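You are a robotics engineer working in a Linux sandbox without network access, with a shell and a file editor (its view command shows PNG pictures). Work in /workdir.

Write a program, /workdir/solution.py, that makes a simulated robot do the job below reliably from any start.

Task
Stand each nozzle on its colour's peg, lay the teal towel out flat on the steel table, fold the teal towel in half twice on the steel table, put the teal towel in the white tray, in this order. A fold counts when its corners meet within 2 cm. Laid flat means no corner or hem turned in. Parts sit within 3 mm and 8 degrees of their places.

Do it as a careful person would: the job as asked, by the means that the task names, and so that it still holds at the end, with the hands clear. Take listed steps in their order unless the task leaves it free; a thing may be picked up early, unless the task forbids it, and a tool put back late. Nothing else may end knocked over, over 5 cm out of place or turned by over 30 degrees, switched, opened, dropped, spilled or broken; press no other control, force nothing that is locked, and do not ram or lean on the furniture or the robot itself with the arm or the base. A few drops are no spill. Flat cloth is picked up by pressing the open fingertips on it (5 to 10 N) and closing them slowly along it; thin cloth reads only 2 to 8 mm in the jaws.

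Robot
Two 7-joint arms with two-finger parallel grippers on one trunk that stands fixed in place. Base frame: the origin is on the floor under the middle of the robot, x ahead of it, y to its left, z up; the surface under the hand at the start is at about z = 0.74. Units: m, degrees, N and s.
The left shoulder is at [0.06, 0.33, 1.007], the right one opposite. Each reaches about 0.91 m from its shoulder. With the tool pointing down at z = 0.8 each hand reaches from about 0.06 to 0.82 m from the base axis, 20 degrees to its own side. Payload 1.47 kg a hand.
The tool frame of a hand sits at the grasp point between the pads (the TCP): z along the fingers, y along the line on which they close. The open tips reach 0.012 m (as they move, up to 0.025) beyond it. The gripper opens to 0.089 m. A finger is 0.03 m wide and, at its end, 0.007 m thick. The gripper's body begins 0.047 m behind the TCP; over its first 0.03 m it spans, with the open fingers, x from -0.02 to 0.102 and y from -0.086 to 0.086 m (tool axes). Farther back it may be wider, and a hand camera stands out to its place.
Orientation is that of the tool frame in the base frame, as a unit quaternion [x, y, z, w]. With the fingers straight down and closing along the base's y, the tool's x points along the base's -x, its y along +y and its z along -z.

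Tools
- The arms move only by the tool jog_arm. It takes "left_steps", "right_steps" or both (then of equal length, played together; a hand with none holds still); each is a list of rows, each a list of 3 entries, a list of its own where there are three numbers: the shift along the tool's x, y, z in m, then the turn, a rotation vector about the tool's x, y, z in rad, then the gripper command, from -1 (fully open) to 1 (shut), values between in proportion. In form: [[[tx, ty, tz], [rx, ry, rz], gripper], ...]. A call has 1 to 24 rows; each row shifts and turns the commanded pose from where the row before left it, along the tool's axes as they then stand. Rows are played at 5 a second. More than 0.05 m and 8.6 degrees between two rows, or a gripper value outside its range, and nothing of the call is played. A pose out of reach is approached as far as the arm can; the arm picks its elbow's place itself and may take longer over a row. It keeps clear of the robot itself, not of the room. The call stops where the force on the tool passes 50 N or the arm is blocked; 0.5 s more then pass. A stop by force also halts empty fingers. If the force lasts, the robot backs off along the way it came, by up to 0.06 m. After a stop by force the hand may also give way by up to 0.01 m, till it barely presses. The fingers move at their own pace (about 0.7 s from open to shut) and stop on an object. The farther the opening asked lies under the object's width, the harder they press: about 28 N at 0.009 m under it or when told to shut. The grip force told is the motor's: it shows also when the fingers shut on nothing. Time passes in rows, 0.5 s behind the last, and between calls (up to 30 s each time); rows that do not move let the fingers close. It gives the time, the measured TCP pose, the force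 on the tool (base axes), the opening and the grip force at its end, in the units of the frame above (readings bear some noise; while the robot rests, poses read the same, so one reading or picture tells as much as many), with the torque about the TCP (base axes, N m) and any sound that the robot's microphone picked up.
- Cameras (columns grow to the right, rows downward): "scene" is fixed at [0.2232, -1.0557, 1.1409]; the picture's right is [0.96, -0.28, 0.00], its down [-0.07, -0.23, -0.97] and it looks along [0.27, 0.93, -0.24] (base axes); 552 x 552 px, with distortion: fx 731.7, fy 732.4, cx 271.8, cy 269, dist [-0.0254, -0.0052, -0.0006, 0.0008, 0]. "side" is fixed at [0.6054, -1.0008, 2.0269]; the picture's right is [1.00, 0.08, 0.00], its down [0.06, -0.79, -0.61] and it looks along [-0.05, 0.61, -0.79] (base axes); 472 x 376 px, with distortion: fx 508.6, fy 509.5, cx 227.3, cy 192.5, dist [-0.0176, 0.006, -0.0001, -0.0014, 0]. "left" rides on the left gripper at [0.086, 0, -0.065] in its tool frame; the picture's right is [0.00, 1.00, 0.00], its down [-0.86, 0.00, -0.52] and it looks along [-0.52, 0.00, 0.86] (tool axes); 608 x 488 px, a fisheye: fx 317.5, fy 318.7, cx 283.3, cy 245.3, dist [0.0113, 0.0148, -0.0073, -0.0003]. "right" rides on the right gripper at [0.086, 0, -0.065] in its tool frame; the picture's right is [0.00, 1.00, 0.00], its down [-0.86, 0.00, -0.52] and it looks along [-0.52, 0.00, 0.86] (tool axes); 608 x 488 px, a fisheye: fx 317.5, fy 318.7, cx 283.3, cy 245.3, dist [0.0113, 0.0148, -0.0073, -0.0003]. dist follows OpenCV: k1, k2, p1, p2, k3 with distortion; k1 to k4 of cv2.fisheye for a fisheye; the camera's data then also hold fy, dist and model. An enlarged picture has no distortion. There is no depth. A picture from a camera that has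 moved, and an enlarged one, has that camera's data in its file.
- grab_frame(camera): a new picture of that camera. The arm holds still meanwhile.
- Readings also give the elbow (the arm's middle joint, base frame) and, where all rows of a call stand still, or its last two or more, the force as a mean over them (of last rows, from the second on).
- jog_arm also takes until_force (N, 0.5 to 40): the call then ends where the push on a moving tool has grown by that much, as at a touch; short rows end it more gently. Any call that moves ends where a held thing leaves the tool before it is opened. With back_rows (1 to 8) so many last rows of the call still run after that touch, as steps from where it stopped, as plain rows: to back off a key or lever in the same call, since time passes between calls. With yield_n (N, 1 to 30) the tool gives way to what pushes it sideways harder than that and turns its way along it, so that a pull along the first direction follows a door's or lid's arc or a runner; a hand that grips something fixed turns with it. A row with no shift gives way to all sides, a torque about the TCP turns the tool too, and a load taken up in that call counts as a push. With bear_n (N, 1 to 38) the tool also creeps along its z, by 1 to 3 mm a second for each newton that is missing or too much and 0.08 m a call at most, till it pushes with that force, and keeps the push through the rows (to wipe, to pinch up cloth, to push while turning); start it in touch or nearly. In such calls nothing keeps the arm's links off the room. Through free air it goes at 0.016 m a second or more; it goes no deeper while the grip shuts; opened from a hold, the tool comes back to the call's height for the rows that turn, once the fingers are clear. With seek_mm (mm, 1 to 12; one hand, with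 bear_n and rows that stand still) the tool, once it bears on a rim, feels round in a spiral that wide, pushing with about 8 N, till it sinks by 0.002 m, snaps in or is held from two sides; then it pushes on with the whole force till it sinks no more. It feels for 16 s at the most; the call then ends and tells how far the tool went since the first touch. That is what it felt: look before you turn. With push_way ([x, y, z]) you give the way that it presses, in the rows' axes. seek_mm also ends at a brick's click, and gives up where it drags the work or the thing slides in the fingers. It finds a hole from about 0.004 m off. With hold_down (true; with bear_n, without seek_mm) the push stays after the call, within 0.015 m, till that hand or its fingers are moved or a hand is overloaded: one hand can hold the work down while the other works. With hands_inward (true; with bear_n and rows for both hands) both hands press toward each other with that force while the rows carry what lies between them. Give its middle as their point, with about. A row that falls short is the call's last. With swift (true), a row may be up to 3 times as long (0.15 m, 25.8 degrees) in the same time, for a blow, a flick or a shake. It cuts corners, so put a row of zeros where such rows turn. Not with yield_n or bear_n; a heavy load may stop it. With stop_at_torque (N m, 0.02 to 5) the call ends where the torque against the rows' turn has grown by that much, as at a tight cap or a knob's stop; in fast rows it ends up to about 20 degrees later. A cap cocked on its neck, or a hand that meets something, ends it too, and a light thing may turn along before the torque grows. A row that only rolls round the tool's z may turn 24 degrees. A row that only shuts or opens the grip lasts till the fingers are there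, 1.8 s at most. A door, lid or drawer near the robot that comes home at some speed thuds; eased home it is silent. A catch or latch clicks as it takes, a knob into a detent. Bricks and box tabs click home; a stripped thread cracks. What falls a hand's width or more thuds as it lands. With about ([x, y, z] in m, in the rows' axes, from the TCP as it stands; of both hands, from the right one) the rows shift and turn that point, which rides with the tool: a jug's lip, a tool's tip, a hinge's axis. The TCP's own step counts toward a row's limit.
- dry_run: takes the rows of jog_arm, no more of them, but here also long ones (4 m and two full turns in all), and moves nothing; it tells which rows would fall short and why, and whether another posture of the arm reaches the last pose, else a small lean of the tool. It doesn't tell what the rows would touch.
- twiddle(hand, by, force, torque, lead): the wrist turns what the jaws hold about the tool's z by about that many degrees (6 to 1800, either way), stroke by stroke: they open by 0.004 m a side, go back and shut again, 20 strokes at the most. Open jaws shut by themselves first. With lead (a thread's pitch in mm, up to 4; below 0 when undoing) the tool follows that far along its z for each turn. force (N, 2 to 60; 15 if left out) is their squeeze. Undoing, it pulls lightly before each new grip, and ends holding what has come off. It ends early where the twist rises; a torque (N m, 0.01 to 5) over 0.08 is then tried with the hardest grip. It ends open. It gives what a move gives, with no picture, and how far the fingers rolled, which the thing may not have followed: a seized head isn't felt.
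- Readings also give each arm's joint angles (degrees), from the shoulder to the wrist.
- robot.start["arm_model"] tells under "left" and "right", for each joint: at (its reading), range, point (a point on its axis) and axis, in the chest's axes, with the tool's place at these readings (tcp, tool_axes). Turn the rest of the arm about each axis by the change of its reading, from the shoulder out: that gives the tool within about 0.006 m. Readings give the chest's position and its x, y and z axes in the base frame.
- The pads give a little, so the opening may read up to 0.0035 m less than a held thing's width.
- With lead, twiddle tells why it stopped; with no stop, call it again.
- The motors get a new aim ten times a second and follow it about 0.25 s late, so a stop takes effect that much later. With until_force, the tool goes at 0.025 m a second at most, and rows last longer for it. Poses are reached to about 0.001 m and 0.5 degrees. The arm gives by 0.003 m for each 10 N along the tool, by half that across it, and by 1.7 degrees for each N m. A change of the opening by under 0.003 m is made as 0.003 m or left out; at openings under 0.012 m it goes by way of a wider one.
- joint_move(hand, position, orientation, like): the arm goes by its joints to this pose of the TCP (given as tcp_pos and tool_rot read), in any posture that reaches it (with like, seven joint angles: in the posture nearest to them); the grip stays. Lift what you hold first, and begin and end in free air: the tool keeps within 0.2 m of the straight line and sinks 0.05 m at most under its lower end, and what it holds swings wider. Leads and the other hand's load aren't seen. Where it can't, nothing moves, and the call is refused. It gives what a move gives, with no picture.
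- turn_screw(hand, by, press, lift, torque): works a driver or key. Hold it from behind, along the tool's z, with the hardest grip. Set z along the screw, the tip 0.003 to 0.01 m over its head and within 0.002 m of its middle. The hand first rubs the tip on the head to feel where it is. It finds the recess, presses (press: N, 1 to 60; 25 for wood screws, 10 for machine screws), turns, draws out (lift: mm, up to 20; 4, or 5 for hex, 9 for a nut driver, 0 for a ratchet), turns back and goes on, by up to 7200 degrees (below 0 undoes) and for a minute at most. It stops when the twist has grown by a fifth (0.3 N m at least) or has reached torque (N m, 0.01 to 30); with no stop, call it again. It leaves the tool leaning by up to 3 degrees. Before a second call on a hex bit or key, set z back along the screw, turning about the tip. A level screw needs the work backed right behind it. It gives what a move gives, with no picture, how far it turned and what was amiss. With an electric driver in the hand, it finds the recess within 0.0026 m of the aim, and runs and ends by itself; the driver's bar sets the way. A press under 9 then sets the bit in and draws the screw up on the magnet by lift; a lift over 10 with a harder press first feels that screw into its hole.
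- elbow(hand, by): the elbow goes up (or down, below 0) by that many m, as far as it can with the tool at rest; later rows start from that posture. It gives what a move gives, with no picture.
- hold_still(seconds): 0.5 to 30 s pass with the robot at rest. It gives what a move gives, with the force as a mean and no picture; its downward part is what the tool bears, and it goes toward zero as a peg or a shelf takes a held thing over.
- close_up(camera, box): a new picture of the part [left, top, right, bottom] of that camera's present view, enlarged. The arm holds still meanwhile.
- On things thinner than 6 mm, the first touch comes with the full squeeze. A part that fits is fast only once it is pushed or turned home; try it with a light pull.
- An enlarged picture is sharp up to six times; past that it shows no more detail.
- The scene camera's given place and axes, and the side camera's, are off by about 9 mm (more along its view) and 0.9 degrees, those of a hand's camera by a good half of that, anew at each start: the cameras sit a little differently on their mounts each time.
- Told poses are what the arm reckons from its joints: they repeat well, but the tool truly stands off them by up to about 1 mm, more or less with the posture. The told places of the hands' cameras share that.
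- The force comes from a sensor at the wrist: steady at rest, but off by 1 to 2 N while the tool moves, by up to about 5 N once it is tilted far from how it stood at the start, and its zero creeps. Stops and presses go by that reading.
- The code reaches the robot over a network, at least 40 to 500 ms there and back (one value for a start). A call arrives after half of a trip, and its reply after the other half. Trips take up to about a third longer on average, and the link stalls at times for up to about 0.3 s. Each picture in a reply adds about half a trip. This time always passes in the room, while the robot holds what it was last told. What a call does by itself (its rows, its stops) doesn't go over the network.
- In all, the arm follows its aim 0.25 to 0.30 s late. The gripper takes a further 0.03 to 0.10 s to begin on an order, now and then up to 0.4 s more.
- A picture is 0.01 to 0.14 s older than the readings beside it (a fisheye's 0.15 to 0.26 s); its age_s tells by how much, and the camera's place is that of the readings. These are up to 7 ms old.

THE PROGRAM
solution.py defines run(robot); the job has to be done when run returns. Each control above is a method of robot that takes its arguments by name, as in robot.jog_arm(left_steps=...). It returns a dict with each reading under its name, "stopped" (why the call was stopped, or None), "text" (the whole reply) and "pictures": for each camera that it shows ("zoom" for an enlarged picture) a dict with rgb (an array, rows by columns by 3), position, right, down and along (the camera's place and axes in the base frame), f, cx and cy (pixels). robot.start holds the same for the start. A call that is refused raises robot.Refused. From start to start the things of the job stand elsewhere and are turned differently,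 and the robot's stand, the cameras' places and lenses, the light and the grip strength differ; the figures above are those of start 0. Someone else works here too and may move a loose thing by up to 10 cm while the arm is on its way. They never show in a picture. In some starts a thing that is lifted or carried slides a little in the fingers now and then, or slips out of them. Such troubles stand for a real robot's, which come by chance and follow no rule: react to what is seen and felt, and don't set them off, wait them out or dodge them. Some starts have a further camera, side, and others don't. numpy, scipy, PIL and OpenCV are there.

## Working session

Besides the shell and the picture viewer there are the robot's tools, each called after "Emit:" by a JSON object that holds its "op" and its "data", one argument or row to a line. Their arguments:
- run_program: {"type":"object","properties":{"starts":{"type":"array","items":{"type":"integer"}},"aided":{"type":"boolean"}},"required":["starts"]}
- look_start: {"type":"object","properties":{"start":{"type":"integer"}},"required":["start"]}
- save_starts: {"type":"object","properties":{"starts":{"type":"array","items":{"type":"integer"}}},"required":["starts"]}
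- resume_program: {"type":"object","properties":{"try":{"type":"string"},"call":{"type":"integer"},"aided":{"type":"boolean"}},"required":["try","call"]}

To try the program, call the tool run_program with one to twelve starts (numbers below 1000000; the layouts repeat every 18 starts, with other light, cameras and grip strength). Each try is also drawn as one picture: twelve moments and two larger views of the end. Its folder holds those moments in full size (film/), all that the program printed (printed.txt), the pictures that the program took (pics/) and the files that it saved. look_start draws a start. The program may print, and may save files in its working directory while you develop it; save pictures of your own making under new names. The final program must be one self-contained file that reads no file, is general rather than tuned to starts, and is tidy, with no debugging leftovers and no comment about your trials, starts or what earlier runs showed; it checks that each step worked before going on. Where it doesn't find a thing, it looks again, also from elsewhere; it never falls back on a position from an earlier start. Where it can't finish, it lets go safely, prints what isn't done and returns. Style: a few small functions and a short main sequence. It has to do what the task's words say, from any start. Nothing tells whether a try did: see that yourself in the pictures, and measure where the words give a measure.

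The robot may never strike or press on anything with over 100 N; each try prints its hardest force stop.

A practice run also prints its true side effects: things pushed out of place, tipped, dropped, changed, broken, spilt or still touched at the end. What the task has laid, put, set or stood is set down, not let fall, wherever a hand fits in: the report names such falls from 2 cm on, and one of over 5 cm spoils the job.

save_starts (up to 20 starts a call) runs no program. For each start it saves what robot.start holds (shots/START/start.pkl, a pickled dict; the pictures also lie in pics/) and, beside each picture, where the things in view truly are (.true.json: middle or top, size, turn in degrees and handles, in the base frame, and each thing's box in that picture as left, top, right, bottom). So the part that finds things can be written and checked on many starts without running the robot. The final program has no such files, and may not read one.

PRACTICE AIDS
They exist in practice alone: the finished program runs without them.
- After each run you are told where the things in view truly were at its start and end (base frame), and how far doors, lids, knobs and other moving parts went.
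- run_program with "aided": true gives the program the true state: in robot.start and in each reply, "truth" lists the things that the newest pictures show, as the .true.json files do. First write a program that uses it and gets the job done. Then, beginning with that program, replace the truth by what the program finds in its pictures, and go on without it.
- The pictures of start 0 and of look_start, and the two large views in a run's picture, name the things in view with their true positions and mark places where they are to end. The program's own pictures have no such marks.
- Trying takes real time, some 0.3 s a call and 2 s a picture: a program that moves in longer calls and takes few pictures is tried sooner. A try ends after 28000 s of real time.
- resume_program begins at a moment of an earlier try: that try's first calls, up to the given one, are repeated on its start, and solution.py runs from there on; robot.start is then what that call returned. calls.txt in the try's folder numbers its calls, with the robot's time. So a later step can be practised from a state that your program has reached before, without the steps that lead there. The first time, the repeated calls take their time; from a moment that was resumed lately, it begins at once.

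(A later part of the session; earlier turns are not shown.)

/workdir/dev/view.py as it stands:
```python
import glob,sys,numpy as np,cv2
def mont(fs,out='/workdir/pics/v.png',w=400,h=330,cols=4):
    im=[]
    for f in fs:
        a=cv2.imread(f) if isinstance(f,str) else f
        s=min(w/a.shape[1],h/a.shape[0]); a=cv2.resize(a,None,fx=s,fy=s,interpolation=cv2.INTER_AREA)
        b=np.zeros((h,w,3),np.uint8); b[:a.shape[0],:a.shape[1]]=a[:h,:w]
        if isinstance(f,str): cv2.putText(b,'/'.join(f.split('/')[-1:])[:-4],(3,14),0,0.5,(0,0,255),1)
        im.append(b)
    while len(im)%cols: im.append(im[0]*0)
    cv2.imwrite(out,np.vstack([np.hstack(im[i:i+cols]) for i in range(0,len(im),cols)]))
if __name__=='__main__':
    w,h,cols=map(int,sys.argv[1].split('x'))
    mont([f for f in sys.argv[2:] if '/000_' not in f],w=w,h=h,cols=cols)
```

Emit:
{"op": "run_program", "data": {
  "starts": [0],
  "aided": true
}}

```text
start 0: the program ran to its end; ended at 26 s after 16 calls; force stops 0; side effects: dr towel is still touched; picture: runs/003_start0/film.png
truly, at the start (base frame, m): red flow nozzle middle [0.508, 0.223, 0.762], turned -17.0 degrees; yellow flow nozzle middle [0.687, 0.114, 0.762], turned -131.0 degrees; green flow nozzle middle [0.502, 0.321, 0.762], turned 97.0 degrees; blue flow nozzle middle [0.498, 0.133, 0.762], turned 19.0 degrees; teal towel middle [0.648, -0.072, 0.758], its own corners [[0.592, -0.059, 0.741], [0.521, -0.165, 0.741], [0.639, -0.17, 0.764], [0.765, 0.013, 0.741]], 34% lying open; steel table top [0.735, -0.05, 0.74], turned -90.0 degrees; white tray top [0.615, -0.365, 0.744], turned -90.0 degrees; white tray middle [0.615, -0.365, 0.752], turned -90.0 degrees
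truly, at the end (base frame, m): red flow nozzle middle [0.508, 0.223, 0.762], turned -17.0 degrees; yellow flow nozzle middle [0.687, 0.114, 0.762], turned -131.0 degrees; green flow nozzle middle [0.502, 0.321, 0.762], turned 97.0 degrees; blue flow nozzle middle [0.498, 0.133, 0.762], turned 19.0 degrees; teal towel middle [0.634, -0.049, 0.906], its own corners [[0.595, -0.079, 0.869], [0.581, -0.052, 1.108], [0.577, -0.067, 0.781], [0.742, -0.019, 0.741]], 21% lying open; steel table top [0.735, -0.05, 0.74], turned -90.0 degrees; white tray top [0.615, -0.365, 0.744], turned -90.0 degrees
above clock 2.2 wall 4 [ 0.5412 -0.1457  0.7899] [ 0.1 -0.1  0.1] 0.04 0.0 ([[0.592, -0.059, 0.741], [0.521, -0.165, 0.741], [0.639, -0.17, 0.764], [0.765, 0.013, 0.741]], 0.34)
stopped: stopped in row 2 (right hand): the force on the tool changed by as much as was asked; the commanded pose now lies on the row's line, as far along as the tool got
touch clock 4.3 wall 11 [ 0.5414 -0.1445  0.766 ] [ 0.3 -0.2  1.2] 0.04 0.3 ([[0.592, -0.059, 0.741], [0.521, -0.165, 0.741], [0.639, -0.17, 0.764], [0.765, 0.013, 0.741]], 0.34)
pinch clock 17.5 wall 75 [ 0.5424 -0.1436  0.7664] [-0.5  0.   6.9] 0.004 4.5 ([[0.59, -0.059, 0.741], [0.524, -0.145, 0.741], [0.638, -0.171, 0.763], [0.765, 0.013, 0.741]], 0.32)
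['clock: 17.5', 'left_tcp_pos: [0.4124, 0.2091, 1.0178]'] None
lift clock 18.9 wall 86 [ 0.5389 -0.1468  0.8154] [ 0.  -0.1 -0.5] 0.0024 27.9 ([[0.584, -0.058, 0.741], [0.52, -0.147, 0.791], [0.634, -0.17, 0.752], [0.766, 0.014, 0.741]], 0.34)
lift clock 21.2 wall 104 [ 0.6016 -0.0502  0.9998] [-0.5  0.1  0.3] 0.0024 28.2 ([[0.539, -0.041, 0.773], [0.583, -0.051, 0.975], [0.637, -0.122, 0.741], [0.779, 0.011, 0.741]], 0.25)
lift clock 23.2 wall 116 [ 0.5998 -0.0514  1.1322] [ 0.1 -0.1 -0.4] 0.0024 28.0 ([[0.585, -0.058, 0.867], [0.581, -0.052, 1.107], [0.572, -0.052, 0.781], [0.743, -0.022, 0.741]], 0.22)
lift clock 23.2 wall 118 [ 0.5998 -0.0514  1.1322] [ 0.1 -0.1 -0.4] 0.0024 28.0 ([[0.591, -0.065, 0.868], [0.581, -0.052, 1.108], [0.578, -0.055, 0.781], [0.743, -0.021, 0.741]], 0.22)
lift clock 26.2 wall 135 [ 0.5999 -0.0513  1.1324] [ 0.1 -0.2 -0.4] 0.0024 27.8 ([[0.594, -0.076, 0.869], [0.581, -0.052, 1.108], [0.577, -0.063, 0.781], [0.742, -0.019, 0.741]], 0.21)
```

```bash
cd /workdir; d=$(ls -d runs/* | tail -1); python3 dev/view.py 400x380x4 $d/pics/*.png
```

```text
(no output)
```

View /workdir/pics/v.png

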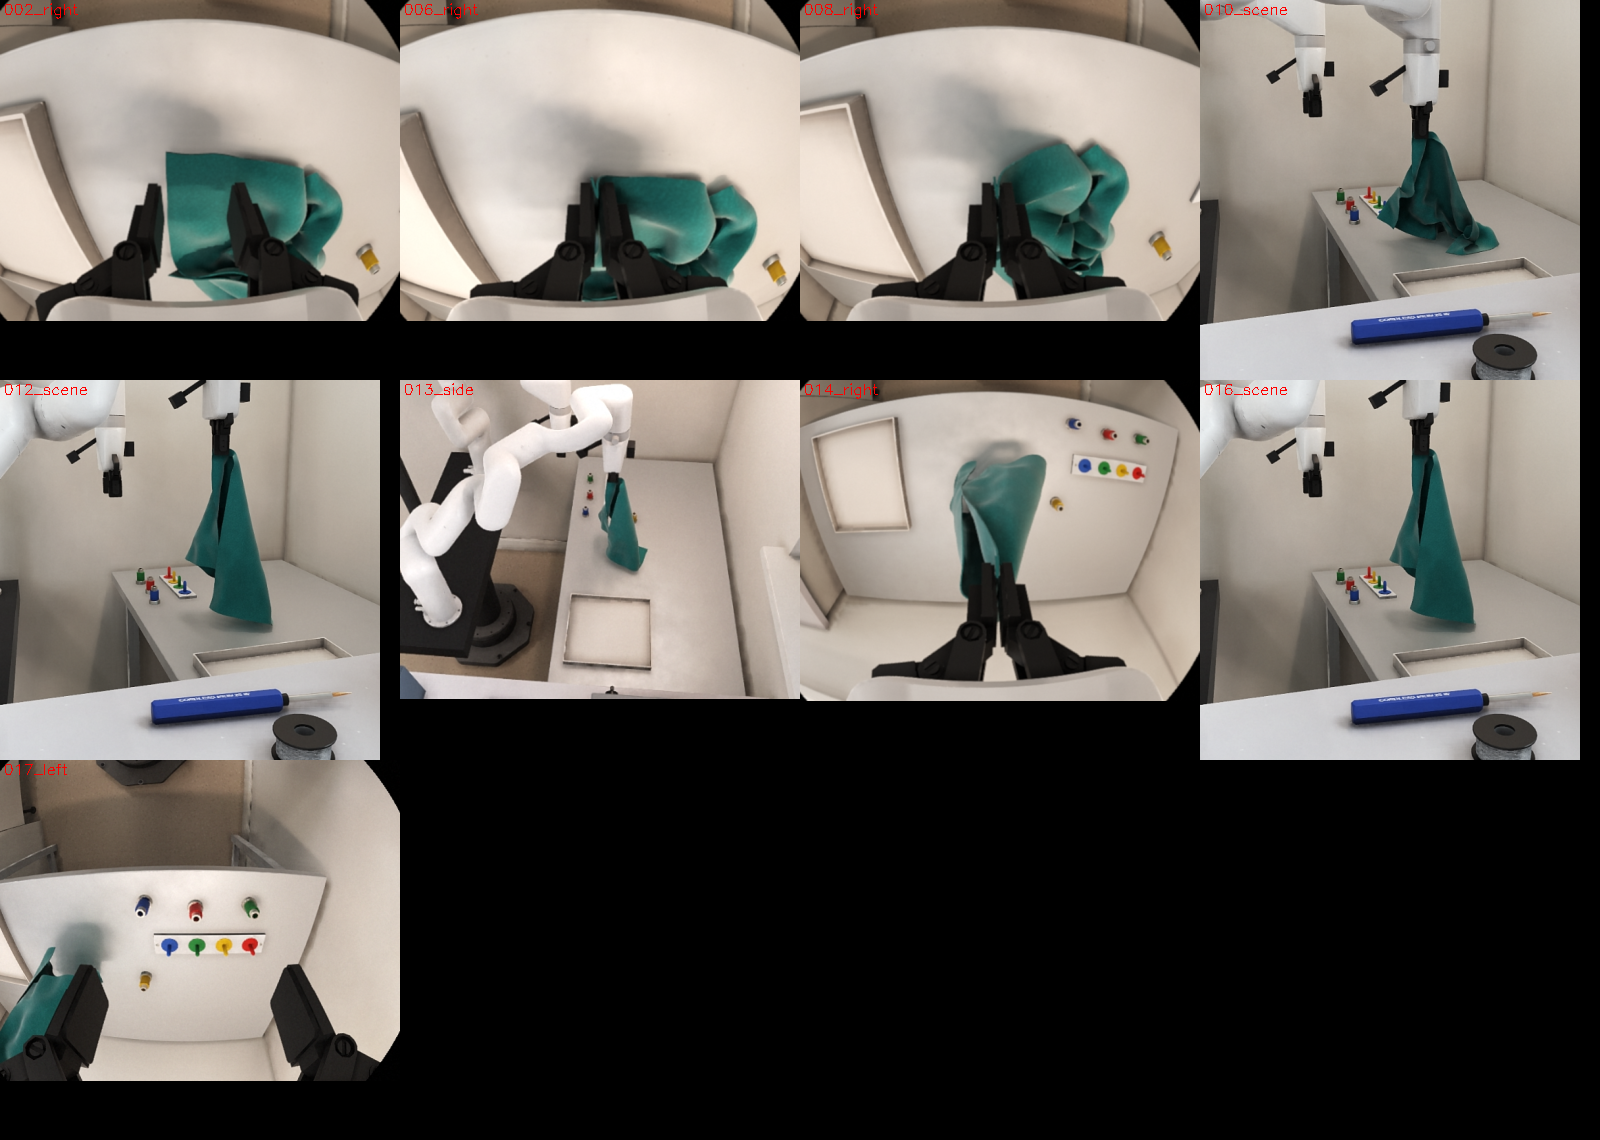

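```bash
cd /workdir/dev; cat > base1.py <<'E'
import numpy as np, cv2, pickle, time
from scipy.spatial.transform import Rotation as Rot

HANDS = ("left", "right")
SIDE = {"left": 1, "right": -1}
FLIP = Rot.from_quat([0, 1, 0, 0])

def attitude(yaw, lean):
    return Rot.from_rotvec([lean[1], -lean[0], 0], degrees=True) * Rot.from_euler("z", yaw, degrees=True) * FLIP

class Rig:
    """A pose is [x, y, z, yaw, lean_x, lean_y, opening]."""
    def __init__(s, robot):
        s.robot = robot
        s.r = dict(robot.start)
        s.aim = {}
        s.t0 = time.time()
        for h in HANDS:
            s.aim[h] = np.zeros(7)
            s.aim[h][3] = SIDE[h] * (s.r[h + "_joint angles"][6] + 160)
            s.aim[h][6] = 0 if s.r[h + "_grasp_force"] > 5 else s.r[h + "_grip_width"]
            s.sync(h)
    def sync(s, h):
        R = Rot.from_quat(s.r[h + "_tool_rot"])
        z = R.apply([0, 0, 1])
        lean = z[:2] / max(np.hypot(*z[:2]), 1e-9) * np.degrees(np.arccos(np.clip(-z[2], -1, 1)))
        yaw = (attitude(0, lean) * FLIP).inv() * R * FLIP
        yaw = yaw.as_rotvec(degrees=True)[2]
        yaw += 360 * round((s.aim[h][3] - yaw) / 360)
        s.aim[h] = np.r_[s.pos(h), yaw, lean, s.aim[h][6]]
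    def call(s, name, **k):
        r = getattr(s.robot, name)(**k)
        s.r.update(r)
        return r
    def pos(s, h): return np.array(s.r[h + "_tcp_pos"])
    def force(s, h): return np.array(s.r[h + "_wrist_force"])
    def width(s, h): return s.r[h + "_grip_width"]
    def pose(s, h, at=None, z=None, yaw=None, lean=None, gap=None, base=None):
        p = (s.aim[h] if base is None else base).copy()
        if at is not None: p[:len(at)] = at
        if z is not None: p[2] = z
        if yaw is not None: p[3] = yaw
        if lean is not None: p[4:6] = lean
        if gap is not None: p[6] = gap
        return p
    def rows(s, h, track):
        out, a = [], s.aim[h]
        for b in track:
            A, B = attitude(a[3], a[4:6]), attitude(b[3], b[4:6])
            out.append([A.inv().apply(b[:3] - a[:3]).round(6).tolist(), (A.inv() * B).as_rotvec().round(6).tolist(), float(np.clip(1 - 2 * b[6] / 0.089, -1, 1))])
            a = b
        return out
    def play(s, tracks, **k):
        n = len(next(iter(tracks.values())))
        for i in range(0, n, 24):
            r = s.call("jog_arm", **{h + "_steps": s.rows(h, t[i:i + 24]) for h, t in tracks.items()}, **k)
            for h, t in tracks.items():
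                s.aim[h] = t[i:i + 24][-1].copy()
                miss = np.linalg.norm(s.aim[h][:3] - s.pos(h))
                if miss > 0.006 and not r["stopped"]: print("  miss", h, round(miss, 4), s.aim[h].round(3), s.pos(h), r["text"][-300:] if "short" in r["text"] else "")
                if r["stopped"] or miss > 0.006 or "bear_n" in k: s.sync(h)
            if r["stopped"]:
                print("  stopped:", r["stopped"][:110]); break
        return r
    def path(s, ways, step=0.045, turn=8.0, **k):
        cur = {h: s.aim[h] for h in ways}
        tracks = {h: [] for h in ways}
        for j in range(len(next(iter(ways.values())))):
            d = {h: ways[h][j] - cur[h] for h in ways}
            n = max(1, *(int(np.ceil(max(np.linalg.norm(v[:3]) / step, (abs(v[3]) + np.hypot(*v[4:6])) / turn) - 1e-9)) for v in d.values()))
            for h in ways:
                tracks[h] += [cur[h] + d[h] * t for t in np.arange(1, n + 1) / n]
                cur[h] = ways[h][j]
        return s.play(tracks, **k)
    def go(s, h, at=None, z=None, yaw=None, lean=None, gap=None, **k):
        return s.path({h: [s.pose(h, at, z, yaw, lean, gap)]}, **k)
    def shot(s, cam):
        return s.call("grab_frame", camera=cam)["pictures"][cam]
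    def thing(s, name):
        for t in s.r.get("truth", []):
            if name in t["name"]: return t
    def st(s, tag, *hs):
        t = s.thing("towel")
        print(f"{tag} t={s.r['clock']} w={time.time()-s.t0:.0f}", *[f"{h[0]}:{s.pos(h).round(4).tolist()} F{s.force(h).tolist()} w{s.width(h)}/{s.r[h+'_grasp_force']}" for h in hs], t and (t["own_corners"], t["lies_open"]))
E
cat > e3.py <<'E'
def run(robot):
    g = Rig(robot)
    tab = g.thing("steel table")["top"]; x0, yc = tab[0] - 0.287, tab[1]
    g.path({"left": [g.pose("left", [0.45, 0.28, 1.0])], "right": [g.pose("right", [0.45, -0.28, 1.0])]})
    g.path({h: [g.pose(h, yaw=180 * SIDE[h])] for h in HANDS}, swift=True, turn=20)
    g.st("turned", *HANDS); print(g.r["left_joint angles"], g.r["right_joint angles"])
    g.path({"left": [g.pose("left", [x0 + 0.08, yc + 0.32, 0.95], lean=(15, 0))], "right": [g.pose("right", [x0 + 0.12, yc - 0.03, 0.98], lean=(20, 0))]})
    g.st("look", *HANDS); print(g.r["left_joint angles"], g.r["right_joint angles"])
    g.shot("left"); g.shot("right")
    g.call("close_up", camera="right", box=[130, 30, 430, 330])
    pickle.dump(g.r["truth"], open("truth.pkl", "wb"))
    g.st("end")
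E
cat base1.py e3.py > ../solution.py
```

```text
(no output)
```

Emit:
{"op": "run_program", "data": {
  "starts": [1,2,8,10,16,17],
  "aided": true
}}

```text
start 1: the program ran to its end; ended at 9 s after 6 calls; force stops 0; side effects: none; picture: runs/004_start1/film.png
truly, at the start (base frame, m): red flow nozzle middle [0.52, 0.223, 0.762], turned 56.0 degrees; yellow flow nozzle middle [0.599, 0.421, 0.762], turned 132.0 degrees; green flow nozzle middle [0.503, 0.281, 0.762], turned -149.0 degrees; blue flow nozzle middle [0.661, 0.227, 0.762], turned 146.0 degrees; teal towel middle [0.637, -0.069, 0.761], its own corners [[0.581, -0.064, 0.741], [0.526, -0.116, 0.761], [0.616, -0.151, 0.746], [0.713, -0.047, 0.796]], 26% lying open; steel table top [0.735, -0.05, 0.74], turned -90.0 degrees; white tray top [0.615, -0.365, 0.744], turned -90.0 degrees; white tray middle [0.615, -0.365, 0.752], turned -90.0 degrees
truly, at the end (base frame, m): red flow nozzle middle [0.52, 0.223, 0.762], turned 56.0 degrees; yellow flow nozzle middle [0.599, 0.421, 0.762], turned 132.0 degrees; green flow nozzle middle [0.503, 0.281, 0.762], turned -149.0 degrees; blue flow nozzle middle [0.661, 0.227, 0.762], turned 146.0 degrees; teal towel middle [0.637, -0.069, 0.761], its own corners [[0.581, -0.064, 0.741], [0.526, -0.116, 0.761], [0.616, -0.151, 0.746], [0.713, -0.047, 0.796]], 26% lying open; steel table top [0.735, -0.05, 0.74], turned -90.0 degrees; white tray top [0.615, -0.365, 0.744], turned -90.0 degrees; white tray middle [0.615, -0.365, 0.752], turned -90.0 degrees
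truly, parts that move: bench multimeter range knob turns from 0 (shut) to 180 (open) degrees: 0 at the start, 0 to 0 on the way, 0 at the end
turned t=5.8 w=9 l:[0.45, 0.2804, 1.0] F[0.0, -0.4, 0.1] w0.0888/0.1 r:[0.4506, -0.2802, 1.0] F[0.1, 0.0, 0.1] w0.0888/0.1 ([[0.581, -0.064, 0.741], [0.526, -0.116, 0.761], [0.616, -0.151, 0.746], [0.713, -0.047, 0.796]], 0.26)
[-5.8, -16.2, 11.7, 127.8, 3.6, 68.1, 4.2] [4.3, -15.8, 2.6, 127.7, 0.8, 68.0, 6.4]
look t=8.0 w=14 l:[0.5279, 0.2702, 0.9498] F[0.4, -0.2, -0.2] w0.0888/0.0 r:[0.5681, -0.0801, 0.9802] F[0.5, -0.3, 0.4] w0.0888/0.0 ([[0.581, -0.064, 0.741], [0.526, -0.116, 0.761], [0.616, -0.151, 0.746], [0.713, -0.047, 0.796]], 0.26)
[-6.0, -8.2, 13.7, 133.3, 0.0, 40.0, 7.9] [13.2, 6.4, 16.3, 113.2, -16.1, 44.1, 39.3]
end t=8.0 w=21 ([[0.581, -0.064, 0.741], [0.526, -0.116, 0.761], [0.616, -0.151, 0.746], [0.713, -0.047, 0.796]], 0.26)

start 2: the program ran to its end; ended at 8 s after 6 calls; force stops 0; side effects: none; picture: runs/004_start2/film.png
truly, at the start (base frame, m): red flow nozzle middle [0.455, 0.295, 0.762], turned -86.0 degrees; yellow flow nozzle middle [0.472, 0.504, 0.762], turned -88.0 degrees; green flow nozzle middle [0.47, 0.398, 0.762], turned -141.0 degrees; blue flow nozzle middle [0.602, 0.534, 0.762], turned 27.0 degrees; teal towel middle [0.622, 0.03, 0.759], its own corners [[0.569, 0.037, 0.741], [0.513, -0.012, 0.763], [0.607, -0.059, 0.741], [0.755, 0.074, 0.741]], 27% lying open; steel table top [0.685, 0.05, 0.74], turned -90.0 degrees; white tray top [0.565, -0.265, 0.744], turned -90.0 degrees; white tray middle [0.565, -0.265, 0.752], turned -90.0 degrees
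truly, at the end (base frame, m): red flow nozzle middle [0.455, 0.295, 0.762], turned -86.0 degrees; yellow flow nozzle middle [0.472, 0.504, 0.762], turned -88.0 degrees; green flow nozzle middle [0.47, 0.398, 0.762], turned -141.0 degrees; blue flow nozzle middle [0.602, 0.534, 0.762], turned 27.0 degrees; teal towel middle [0.622, 0.03, 0.759], its own corners [[0.569, 0.037, 0.741], [0.513, -0.012, 0.763], [0.607, -0.059, 0.741], [0.755, 0.074, 0.741]], 27% lying open; steel table top [0.685, 0.05, 0.74], turned -90.0 degrees; white tray top [0.565, -0.265, 0.744], turned -90.0 degrees; white tray middle [0.565, -0.265, 0.752], turned -90.0 degrees
truly, parts that move: bench multimeter range knob turns from 0 (shut) to 180 (open) degrees: 0 at the start, 0 to 0 on the way, 0 at the end
turned t=5.7 w=8 l:[0.45, 0.2803, 0.9996] F[-0.1, 0.3, 0.2] w0.0888/0.0 r:[0.4504, -0.2801, 1.0004] F[0.2, -0.1, -0.2] w0.0888/0.1 ([[0.569, 0.037, 0.741], [0.513, -0.012, 0.763], [0.607, -0.059, 0.741], [0.755, 0.074, 0.741]], 0.27)
[27.0, -16.8, -17.8, 127.9, -5.4, 68.1, 11.9] [-8.4, -16.2, 14.1, 127.6, 4.4, 68.3, 3.4]
look t=7.7 w=12 l:[0.4783, 0.3703, 0.9496] F[-0.6, 0.0, -0.1] w0.0888/0.1 r:[0.5187, 0.021, 0.9801] F[0.2, 0.0, -0.4] w0.0888/0.0 ([[0.569, 0.037, 0.741], [0.513, -0.012, 0.763], [0.607, -0.059, 0.741], [0.755, 0.074, 0.741]], 0.27)
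[22.4, -20.3, -27.7, 142.7, -11.8, 41.2, 3.0] [8.4, 12.1, 35.9, 107.3, -27.0, 51.0, 57.9]
end t=7.7 w=21 ([[0.569, 0.037, 0.741], [0.513, -0.012, 0.763], [0.607, -0.059, 0.741], [0.755, 0.074, 0.741]], 0.27)

start 8: the program ran to its end; ended at 10 s after 6 calls; force stops 0; side effects: none; picture: runs/004_start8/film.png
truly, at the start (base frame, m): red flow nozzle middle [0.389, 0.36, 0.762], turned -161.0 degrees; yellow flow nozzle middle [0.467, 0.163, 0.762], turned 143.0 degrees; green flow nozzle middle [0.467, 0.485, 0.762], turned -126.0 degrees; blue flow nozzle middle [0.417, 0.454, 0.762], turned 87.0 degrees; teal towel middle [0.587, 0.005, 0.761], its own corners [[0.543, -0.003, 0.741], [0.545, -0.133, 0.741], [0.636, -0.086, 0.742], [0.531, 0.056, 0.752]], 26% lying open; steel table top [0.635, 0.0, 0.74], turned -90.0 degrees; white tray top [0.515, -0.315, 0.744], turned -90.0 degrees; white tray middle [0.515, -0.315, 0.752], turned -90.0 degrees
truly, at the end (base frame, m): red flow nozzle middle [0.389, 0.36, 0.762], turned -161.0 degrees; yellow flow nozzle middle [0.467, 0.163, 0.762], turned 143.0 degrees; green flow nozzle middle [0.467, 0.485, 0.762], turned -126.0 degrees; blue flow nozzle middle [0.417, 0.454, 0.762], turned 87.0 degrees; teal towel middle [0.587, 0.005, 0.761], its own corners [[0.543, -0.003, 0.741], [0.545, -0.133, 0.741], [0.636, -0.086, 0.742], [0.531, 0.056, 0.752]], 26% lying open; steel table top [0.635, 0.0, 0.74], turned -90.0 degrees; white tray top [0.515, -0.315, 0.744], turned -90.0 degrees; white tray middle [0.515, -0.315, 0.752], turned -90.0 degrees
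truly, parts that move: bench multimeter range knob turns from 0 (shut) to 180 (open) degrees: 0 at the start, 0 to 0 on the way, 0 at the end
turned t=4.9 w=7 l:[0.4503, 0.28, 0.9996] F[0.2, 0.0, 0.1] w0.0888/0.1 r:[0.4502, -0.2797, 1.0001] F[0.0, -0.3, -0.1] w0.0888/0.1 ([[0.543, -0.003, 0.741], [0.545, -0.133, 0.741], [0.636, -0.086, 0.742], [0.531, 0.056, 0.752]], 0.26)
[-22.8, -18.1, 26.9, 127.9, 8.6, 68.3, -0.2] [2.1, -15.9, 4.7, 127.9, 1.5, 68.0, 5.9]
look t=7.8 w=13 l:[0.4281, 0.3204, 0.9495] F[0.0, 0.0, 0.2] w0.0888/0.1 r:[0.4679, -0.0308, 0.9805] F[0.2, -0.9, 0.3] w0.0888/0.0 ([[0.543, -0.003, 0.741], [0.545, -0.133, 0.741], [0.636, -0.086, 0.742], [0.531, 0.056, 0.752]], 0.26)
[-21.3, -31.9, 22.3, 151.8, 16.9, 44.1, -11.5] [10.7, -4.3, 29.3, 124.3, -15.0, 45.0, 49.7]
end t=7.8 w=24 ([[0.543, -0.003, 0.741], [0.545, -0.133, 0.741], [0.636, -0.086, 0.742], [0.531, 0.056, 0.752]], 0.26)

start 10: the program ran to its end; ended at 9 s after 6 calls; force stops 0; side effects: none; picture: runs/004_start10/film.png
truly, at the start (base frame, m): red flow nozzle middle [0.516, 0.21, 0.762], turned 70.0 degrees; yellow flow nozzle middle [0.346, 0.194, 0.762], turned -46.0 degrees; green flow nozzle middle [0.359, 0.3, 0.762], turned -140.0 degrees; blue flow nozzle middle [0.344, 0.112, 0.762], turned 57.0 degrees; teal towel middle [0.532, 0.004, 0.759], its own corners [[0.476, 0.003, 0.741], [0.438, -0.102, 0.741], [0.54, -0.09, 0.741], [0.562, 0.047, 0.776]], 32% lying open; steel table top [0.585, -0.05, 0.74], turned -90.0 degrees; white tray top [0.465, -0.365, 0.744], turned -90.0 degrees; white tray middle [0.465, -0.365, 0.752], turned -90.0 degrees
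truly, at the end (base frame, m): red flow nozzle middle [0.516, 0.21, 0.762], turned 70.0 degrees; yellow flow nozzle middle [0.346, 0.194, 0.762], turned -46.0 degrees; green flow nozzle middle [0.359, 0.3, 0.762], turned -140.0 degrees; blue flow nozzle middle [0.344, 0.112, 0.762], turned 57.0 degrees; teal towel middle [0.532, 0.004, 0.759], its own corners [[0.476, 0.003, 0.741], [0.438, -0.102, 0.741], [0.54, -0.09, 0.741], [0.562, 0.047, 0.776]], 32% lying open; steel table top [0.585, -0.05, 0.74], turned -90.0 degrees; white tray top [0.465, -0.365, 0.744], turned -90.0 degrees; white tray middle [0.465, -0.365, 0.752], turned -90.0 degrees
truly, parts that move: bench multimeter range knob turns from 0 (shut) to 180 (open) degrees: 0 at the start, 0 to 0 on the way, 0 at the end
  stopped: stopped in row 4 (left hand): the arm was blocked (forearm on something outside); the commanded pose is now th
turned t=5.4 w=7 l:[0.4514, 0.2726, 0.9947] F[-0.2, 0.2, 0.0] w0.0888/0.0 r:[0.4504, -0.269, 1.0034] F[0.2, 0.2, -0.2] w0.0888/0.0 ([[0.476, 0.003, 0.741], [0.438, -0.102, 0.741], [0.54, -0.09, 0.741], [0.562, 0.047, 0.776]], 0.32)
[11.3, -14.6, -2.4, 127.4, -1.2, 68.0, 9.6] [7.7, -15.5, 1.0, 126.9, 0.4, 68.7, 8.8]
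look t=7.4 w=12 l:[0.3785, 0.2703, 0.9496] F[-0.1, 0.0, -0.1] w0.0888/0.0 r:[0.417, -0.0801, 0.9801] F[-0.1, 0.3, 0.4] w0.0888/0.0 ([[0.476, 0.003, 0.741], [0.438, -0.102, 0.741], [0.54, -0.09, 0.741], [0.562, 0.047, 0.776]], 0.32)
[12.4, -40.4, -0.1, 158.8, -4.3, 47.0, 14.9] [14.2, -19.3, 24.1, 138.3, -6.3, 43.6, 42.2]
end t=7.4 w=22 ([[0.476, 0.003, 0.741], [0.438, -0.102, 0.741], [0.54, -0.09, 0.741], [0.562, 0.047, 0.776]], 0.32)

start 16: the program ran to its end; ended at 6 s after 6 calls; force stops 0; side effects: none; picture: runs/004_start16/film.png
truly, at the start (base frame, m): red flow nozzle middle [0.473, 0.22, 0.762], turned 21.0 degrees; yellow flow nozzle middle [0.479, 0.363, 0.762], turned -12.0 degrees; green flow nozzle middle [0.621, 0.146, 0.762], turned 139.0 degrees; blue flow nozzle middle [0.483, 0.139, 0.762], turned 84.0 degrees; teal towel middle [0.646, -0.08, 0.759], its own corners [[0.585, -0.076, 0.741], [0.531, -0.122, 0.756], [0.622, -0.166, 0.749], [0.787, 0.002, 0.741]], 31% lying open; steel table top [0.685, -0.05, 0.74], turned -90.0 degrees; white tray top [0.565, -0.365, 0.744], turned -90.0 degrees
truly, at the end (base frame, m): red flow nozzle middle [0.473, 0.22, 0.762], turned 21.0 degrees; yellow flow nozzle middle [0.479, 0.363, 0.762], turned -12.0 degrees; green flow nozzle middle [0.621, 0.146, 0.762], turned 139.0 degrees; blue flow nozzle middle [0.483, 0.139, 0.762], turned 84.0 degrees; teal towel middle [0.646, -0.08, 0.759], its own corners [[0.585, -0.076, 0.741], [0.531, -0.122, 0.756], [0.622, -0.166, 0.749], [0.787, 0.002, 0.741]], 31% lying open; steel table top [0.685, -0.05, 0.74], turned -90.0 degrees; white tray top [0.565, -0.365, 0.744], turned -90.0 degrees; white tray middle [0.565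, -0.365, 0.752], turned -90.0 degrees
truly, parts that move: bench multimeter range knob turns from 0 (shut) to 180 (open) degrees: 0 at the start, 0 to 0 on the way, 0 at the end
turned t=4.3 w=7 l:[0.4502, 0.2804, 0.9996] F[-0.1, 0.1, 0.1] w0.0888/0.0 r:[0.4494, -0.2794, 1.0001] F[0.0, 0.0, -0.3] w0.0888/0.0 ([[0.585, -0.076, 0.741], [0.531, -0.122, 0.756], [0.622, -0.166, 0.749], [0.787, 0.002, 0.741]], 0.31)
[-0.7, -15.9, 7.1, 127.8, 2.2, 68.1, 5.4] [23.9, -16.6, -14.9, 127.9, -4.5, 68.2, 11.4]
look t=5.9 w=10 l:[0.4778, 0.27, 0.9501] F[-0.1, -0.2, -0.1] w0.0888/0.1 r:[0.5178, -0.0789, 0.9801] F[0.5, -0.1, -0.2] w0.0888/0.0 ([[0.585, -0.076, 0.741], [0.531, -0.122, 0.756], [0.622, -0.166, 0.749], [0.787, 0.002, 0.741]], 0.31)
[-0.3, -17.9, 9.1, 142.6, 0.7, 40.4, 8.3] [30.5, -1.6, 1.6, 122.3, -15.2, 43.3, 41.9]
end t=5.9 w=19 ([[0.585, -0.076, 0.741], [0.531, -0.122, 0.756], [0.622, -0.166, 0.749], [0.787, 0.002, 0.741]], 0.31)

start 17: the program ran to its end; ended at 8 s after 6 calls; force stops 0; side effects: none; picture: runs/004_start17/film.png
truly, at the start (base frame, m): red flow nozzle middle [0.52, 0.351, 0.762], turned -55.0 degrees; yellow flow nozzle middle [0.639, 0.2, 0.762], turned -155.0 degrees; green flow nozzle middle [0.575, 0.491, 0.762], turned -147.0 degrees; blue flow nozzle middle [0.572, 0.416, 0.762], turned -21.0 degrees; teal towel middle [0.66, 0.074, 0.761], its own corners [[0.609, 0.054, 0.741], [0.595, -0.032, 0.773], [0.693, -0.007, 0.76], [0.674, 0.102, 0.798]], 25% lying open; steel table top [0.785, 0.05, 0.74], turned -90.0 degrees; white tray top [0.665, -0.265, 0.744], turned -90.0 degrees
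truly, at the end (base frame, m): red flow nozzle middle [0.52, 0.351, 0.762], turned -55.0 degrees; yellow flow nozzle middle [0.639, 0.2, 0.762], turned -155.0 degrees; green flow nozzle middle [0.575, 0.491, 0.762], turned -147.0 degrees; blue flow nozzle middle [0.572, 0.416, 0.762], turned -21.0 degrees; teal towel middle [0.66, 0.074, 0.761], its own corners [[0.609, 0.054, 0.741], [0.595, -0.032, 0.773], [0.693, -0.007, 0.76], [0.674, 0.102, 0.798]], 25% lying open; steel table top [0.785, 0.05, 0.74], turned -90.0 degrees; white tray top [0.665, -0.265, 0.744], turned -90.0 degrees; white tray middle [0.665, -0.265, 0.752], turned -90.0 degrees
truly, parts that move: bench multimeter range knob turns from 0 (shut) to 180 (open) degrees: 0 at the start, 0 to 0 on the way, 0 at the end
turned t=4.3 w=7 l:[0.4503, 0.2798, 0.9994] F[-0.2, 0.0, -0.1] w0.0887/0.1 r:[0.4504, -0.2803, 1.0] F[0.1, -0.1, 0.2] w0.0887/0.0 ([[0.609, 0.054, 0.741], [0.595, -0.032, 0.773], [0.693, -0.007, 0.76], [0.674, 0.102, 0.798]], 0.25)
[-20.6, -17.7, 25.1, 127.8, 7.9, 68.3, 0.5] [3.0, -15.7, 3.7, 127.7, 1.2, 68.1, 6.5]
look t=7.3 w=11 l:[0.5782, 0.3696, 0.9498] F[0.3, -0.3, -0.1] w0.0887/0.1 r:[0.6181, 0.019, 0.9812] F[-0.2, 0.4, -0.1] w0.0887/0.1 ([[0.609, 0.054, 0.741], [0.595, -0.032, 0.773], [0.693, -0.007, 0.76], [0.674, 0.102, 0.798]], 0.25)
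[-25.2, 0.9, 20.5, 123.6, 1.6, 40.7, -5.9] [22.3, 25.4, 16.3, 87.3, -22.9, 53.8, 47.4]
end t=7.3 w=19 ([[0.609, 0.054, 0.741], [0.595, -0.032, 0.773], [0.693, -0.007, 0.76], [0.674, 0.102, 0.798]], 0.25)
```

```bash
cd /workdir; ls -d runs/*; ls -l --time-style=full-iso runs/*/printed.txt; python3 dev/view.py 330x300x6 $(for d in $(ls -d runs/* | tail -6); do ls $d/pics/*.png; done)
```

```text
runs/002_start0
runs/003_start0
runs/004_start1
runs/004_start10
runs/004_start16
runs/004_start17
runs/004_start2
runs/004_start8
-rw-r--r-- 1 agent agent 4470 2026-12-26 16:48:51.445131188 +0000 runs/002_start0/printed.txt
-rw-r--r-- 1 agent agent 1692 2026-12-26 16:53:03.881140414 +0000 runs/003_start0/printed.txt
-rw-r--r-- 1 agent agent  755 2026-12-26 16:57:30.704826606 +0000 runs/004_start1/printed.txt
-rw-r--r-- 1 agent agent  877 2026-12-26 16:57:37.022161240 +0000 runs/004_start10/printed.txt
-rw-r--r-- 1 agent agent  765 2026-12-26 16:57:34.080221315 +0000 runs/004_start16/printed.txt
-rw-r--r-- 1 agent agent  754 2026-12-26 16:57:32.548115076 +0000 runs/004_start17/printed.txt
-rw-r--r-- 1 agent agent  764 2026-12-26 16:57:39.113150474 +0000 runs/004_start2/printed.txt
-rw-r--r-- 1 agent agent  765 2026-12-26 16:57:40.537861200 +0000 runs/004_start8/printed.txt
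```

View /workdir/pics/v.png

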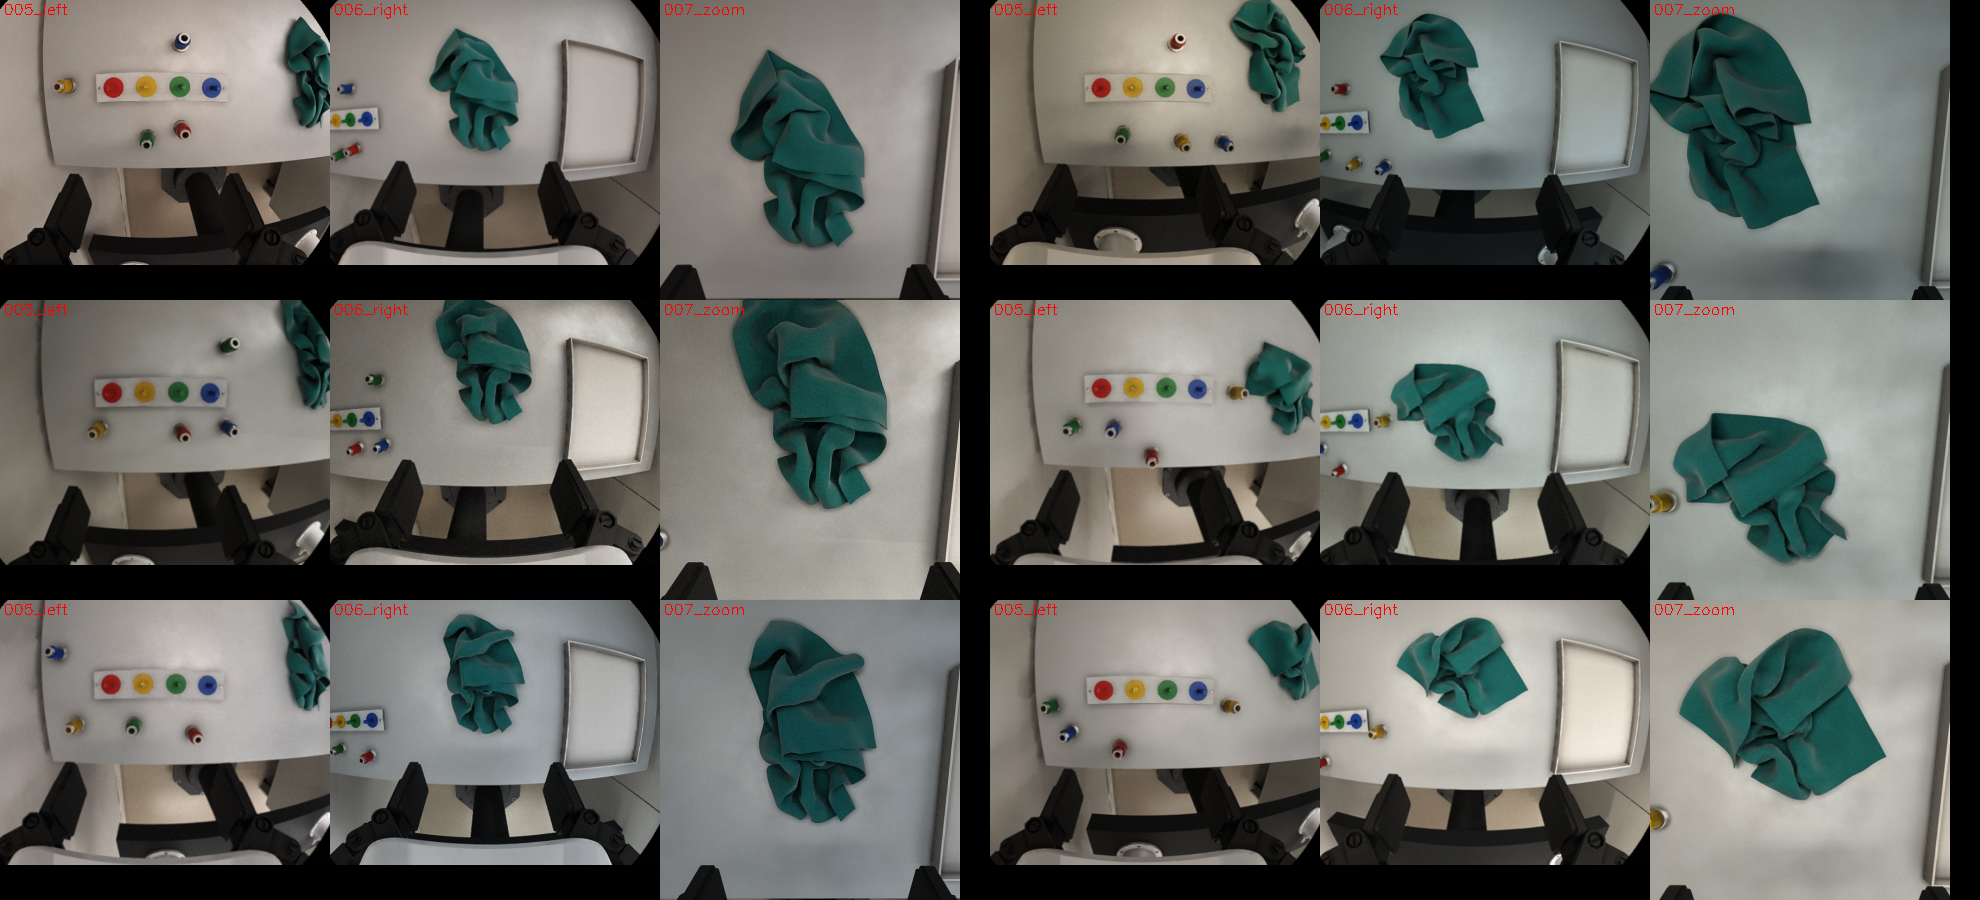

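```bash
cd /workdir; cat runs/004_start10/calls.txt; python3 -c "
import pickle
for s in range(18):
    d=pickle.load(open(f'shots/{s}/start.pkl','rb'))
    print(s,d['left_joint angles'],d['left_elbow'],d['right_joint angles'],d['right_elbow'])
"; ls runs/004_start10/film; python3 dev/view.py 500x400x3 runs/004_start10/film/0[0-2]*.png; python3 -c "
import cv2;print(cv2.imread('runs/004_start10/film.png').shape)"
```

```text
1 2.5 s jog_arm
2 5.4 s jog_arm
3 7.4 s jog_arm
4 7.7 s grab_frame
5 8.2 s grab_frame
6 8.7 s close_up
0 [24.2, -20.4, -4.5, 128.9, -1.7, 71.5, -159.6] [0.013, 0.3559, 1.3] [56.3, -10.8, -26.4, 111.9, -5.0, 77.9, -148.8] [0.0739, -0.35, 1.3041]
1 [15.1, -30.0, -2.9, 128.9, -1.4, 81.0, -167.2] [-0.0372, 0.3591, 1.2871] [35.2, -6.3, -6.4, 119.5, -0.8, 66.7, -150.7] [0.0792, -0.3229, 1.304]
2 [51.8, -39.6, -29.0, 125.8, -18.0, 90.1, -151.3] [-0.0139, 0.4651, 1.262] [24.1, 4.3, 12.6, 107.0, -1.0, 68.8, -143.0] [0.1219, -0.29, 1.295]
3 [23.3, -17.8, -15.0, 122.0, -4.7, 75.3, -169.8] [0.0269, 0.3589, 1.301] [74.6, -8.0, -58.3, 116.7, -7.3, 67.7, -160.7] [0.0991, -0.3551, 1.3011]
4 [24.3, -29.5, 2.3, 122.6, 1.2, 86.9, -153.8] [-0.031, 0.3689, 1.2881] [47.6, -17.0, -10.0, 116.6, -2.9, 80.2, -141.5] [0.0421, -0.363, 1.3019]
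5 [22.4, -25.0, -5.5, 121.6, -2.3, 83.3, -162.3] [-0.0089, 0.364, 1.2949] [59.1, -23.1, -20.8, 116.6, -7.9, 85.1, -139.3] [0.04, -0.399, 1.2959]
6 [26.3, -21.9, -6.7, 118.9, -2.6, 82.7, -159.7] [0.0082, 0.362, 1.298] [83.3, -17.8, -51.4, 121.0, -14.6, 70.7, -142.2] [0.0939, -0.393, 1.296]
7 [36.8, -26.6, -16.7, 124.1, -7.5, 81.7, -157.3] [-0.0, 0.3939, 1.2911] [29.2, -5.2, 1.0, 108.6, 0.1, 76.6, -149.9] [0.0819, -0.3172, 1.304]
8 [-57.0, -34.0, 45.3, 125.2, 23.8, 81.0, 159.0] [0.0188, 0.1981, 1.27] [35.3, -10.6, 3.9, 110.4, 0.7, 79.9, -140.9] [0.0561, -0.3281, 1.3049]
9 [24.6, -22.2, -5.6, 125.3, -2.2, 76.8, -160.1] [0.0061, 0.3612, 1.2979] [83.4, -17.3, -49.2, 111.7, -13.2, 80.0, -142.2] [0.0929, -0.3891, 1.2969]
10 [42.7, -10.9, -28.8, 122.8, -5.7, 66.9, -163.4] [0.0701, 0.3561, 1.303] [38.6, -7.5, -9.3, 111.1, -1.3, 76.4, -150.3] [0.075, -0.329, 1.304]
11 [33.8, -33.9, -17.2, 125.7, -9.7, 87.0, -160.2] [-0.0329, 0.4109, 1.278] [30.4, 0.6, 3.8, 104.1, 0.0, 75.2, -145.7] [0.1059, -0.2993, 1.299]
12 [23.4, -16.8, -15.7, 128.8, -4.9, 67.5, -169.8] [0.032, 0.357, 1.302] [56.3, -11.3, -26.5, 111.8, -5.0, 78.2, -148.9] [0.0729, -0.352, 1.304]
13 [-67.7, -36.2, 48.0, 114.2, 26.0, 91.6, 155.0] [0.0409, 0.1809, 1.264] [46.1, -15.6, -8.2, 112.8, -2.3, 82.7, -141.5] [0.0449, -0.356, 1.3029]
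14 [22.5, -26.0, -6.1, 122.4, -2.7, 83.5, -162.7] [-0.0131, 0.366, 1.293] [41.5, -7.3, -12.1, 115.5, -1.6, 71.6, -150.2] [0.077, -0.3289, 1.3038]
15 [39.5, -32.0, -20.1, 122.2, -10.5, 88.2, -157.4] [-0.016, 0.4161, 1.282] [54.8, -10.5, -25.5, 116.3, -4.7, 73.3, -149.0] [0.0748, -0.3489, 1.3039]
16 [24.9, -18.3, -4.1, 128.4, -1.4, 69.9, -158.5] [0.023, 0.3511, 1.3019] [59.6, -20.9, -20.5, 114.6, -7.2, 85.1, -139.1] [0.0459, -0.3902, 1.2979]
17 [-66.7, -15.4, 47.7, 119.3, 12.0, 71.5, 156.1] [0.078, 0.2739, 1.2989] [38.2, -6.8, 3.6, 107.3, 0.4, 79.5, -138.4] [0.0719, -0.317, 1.3039]
00_0s.png
01_0s.png
02_0s.png
03_5s.png
04_5s.png
05_5s.png
06_5s.png
07_5s.png
08_5s.png
09_9s.png
10_9s.png
11_9s.png
(1000, 1280, 3)
```

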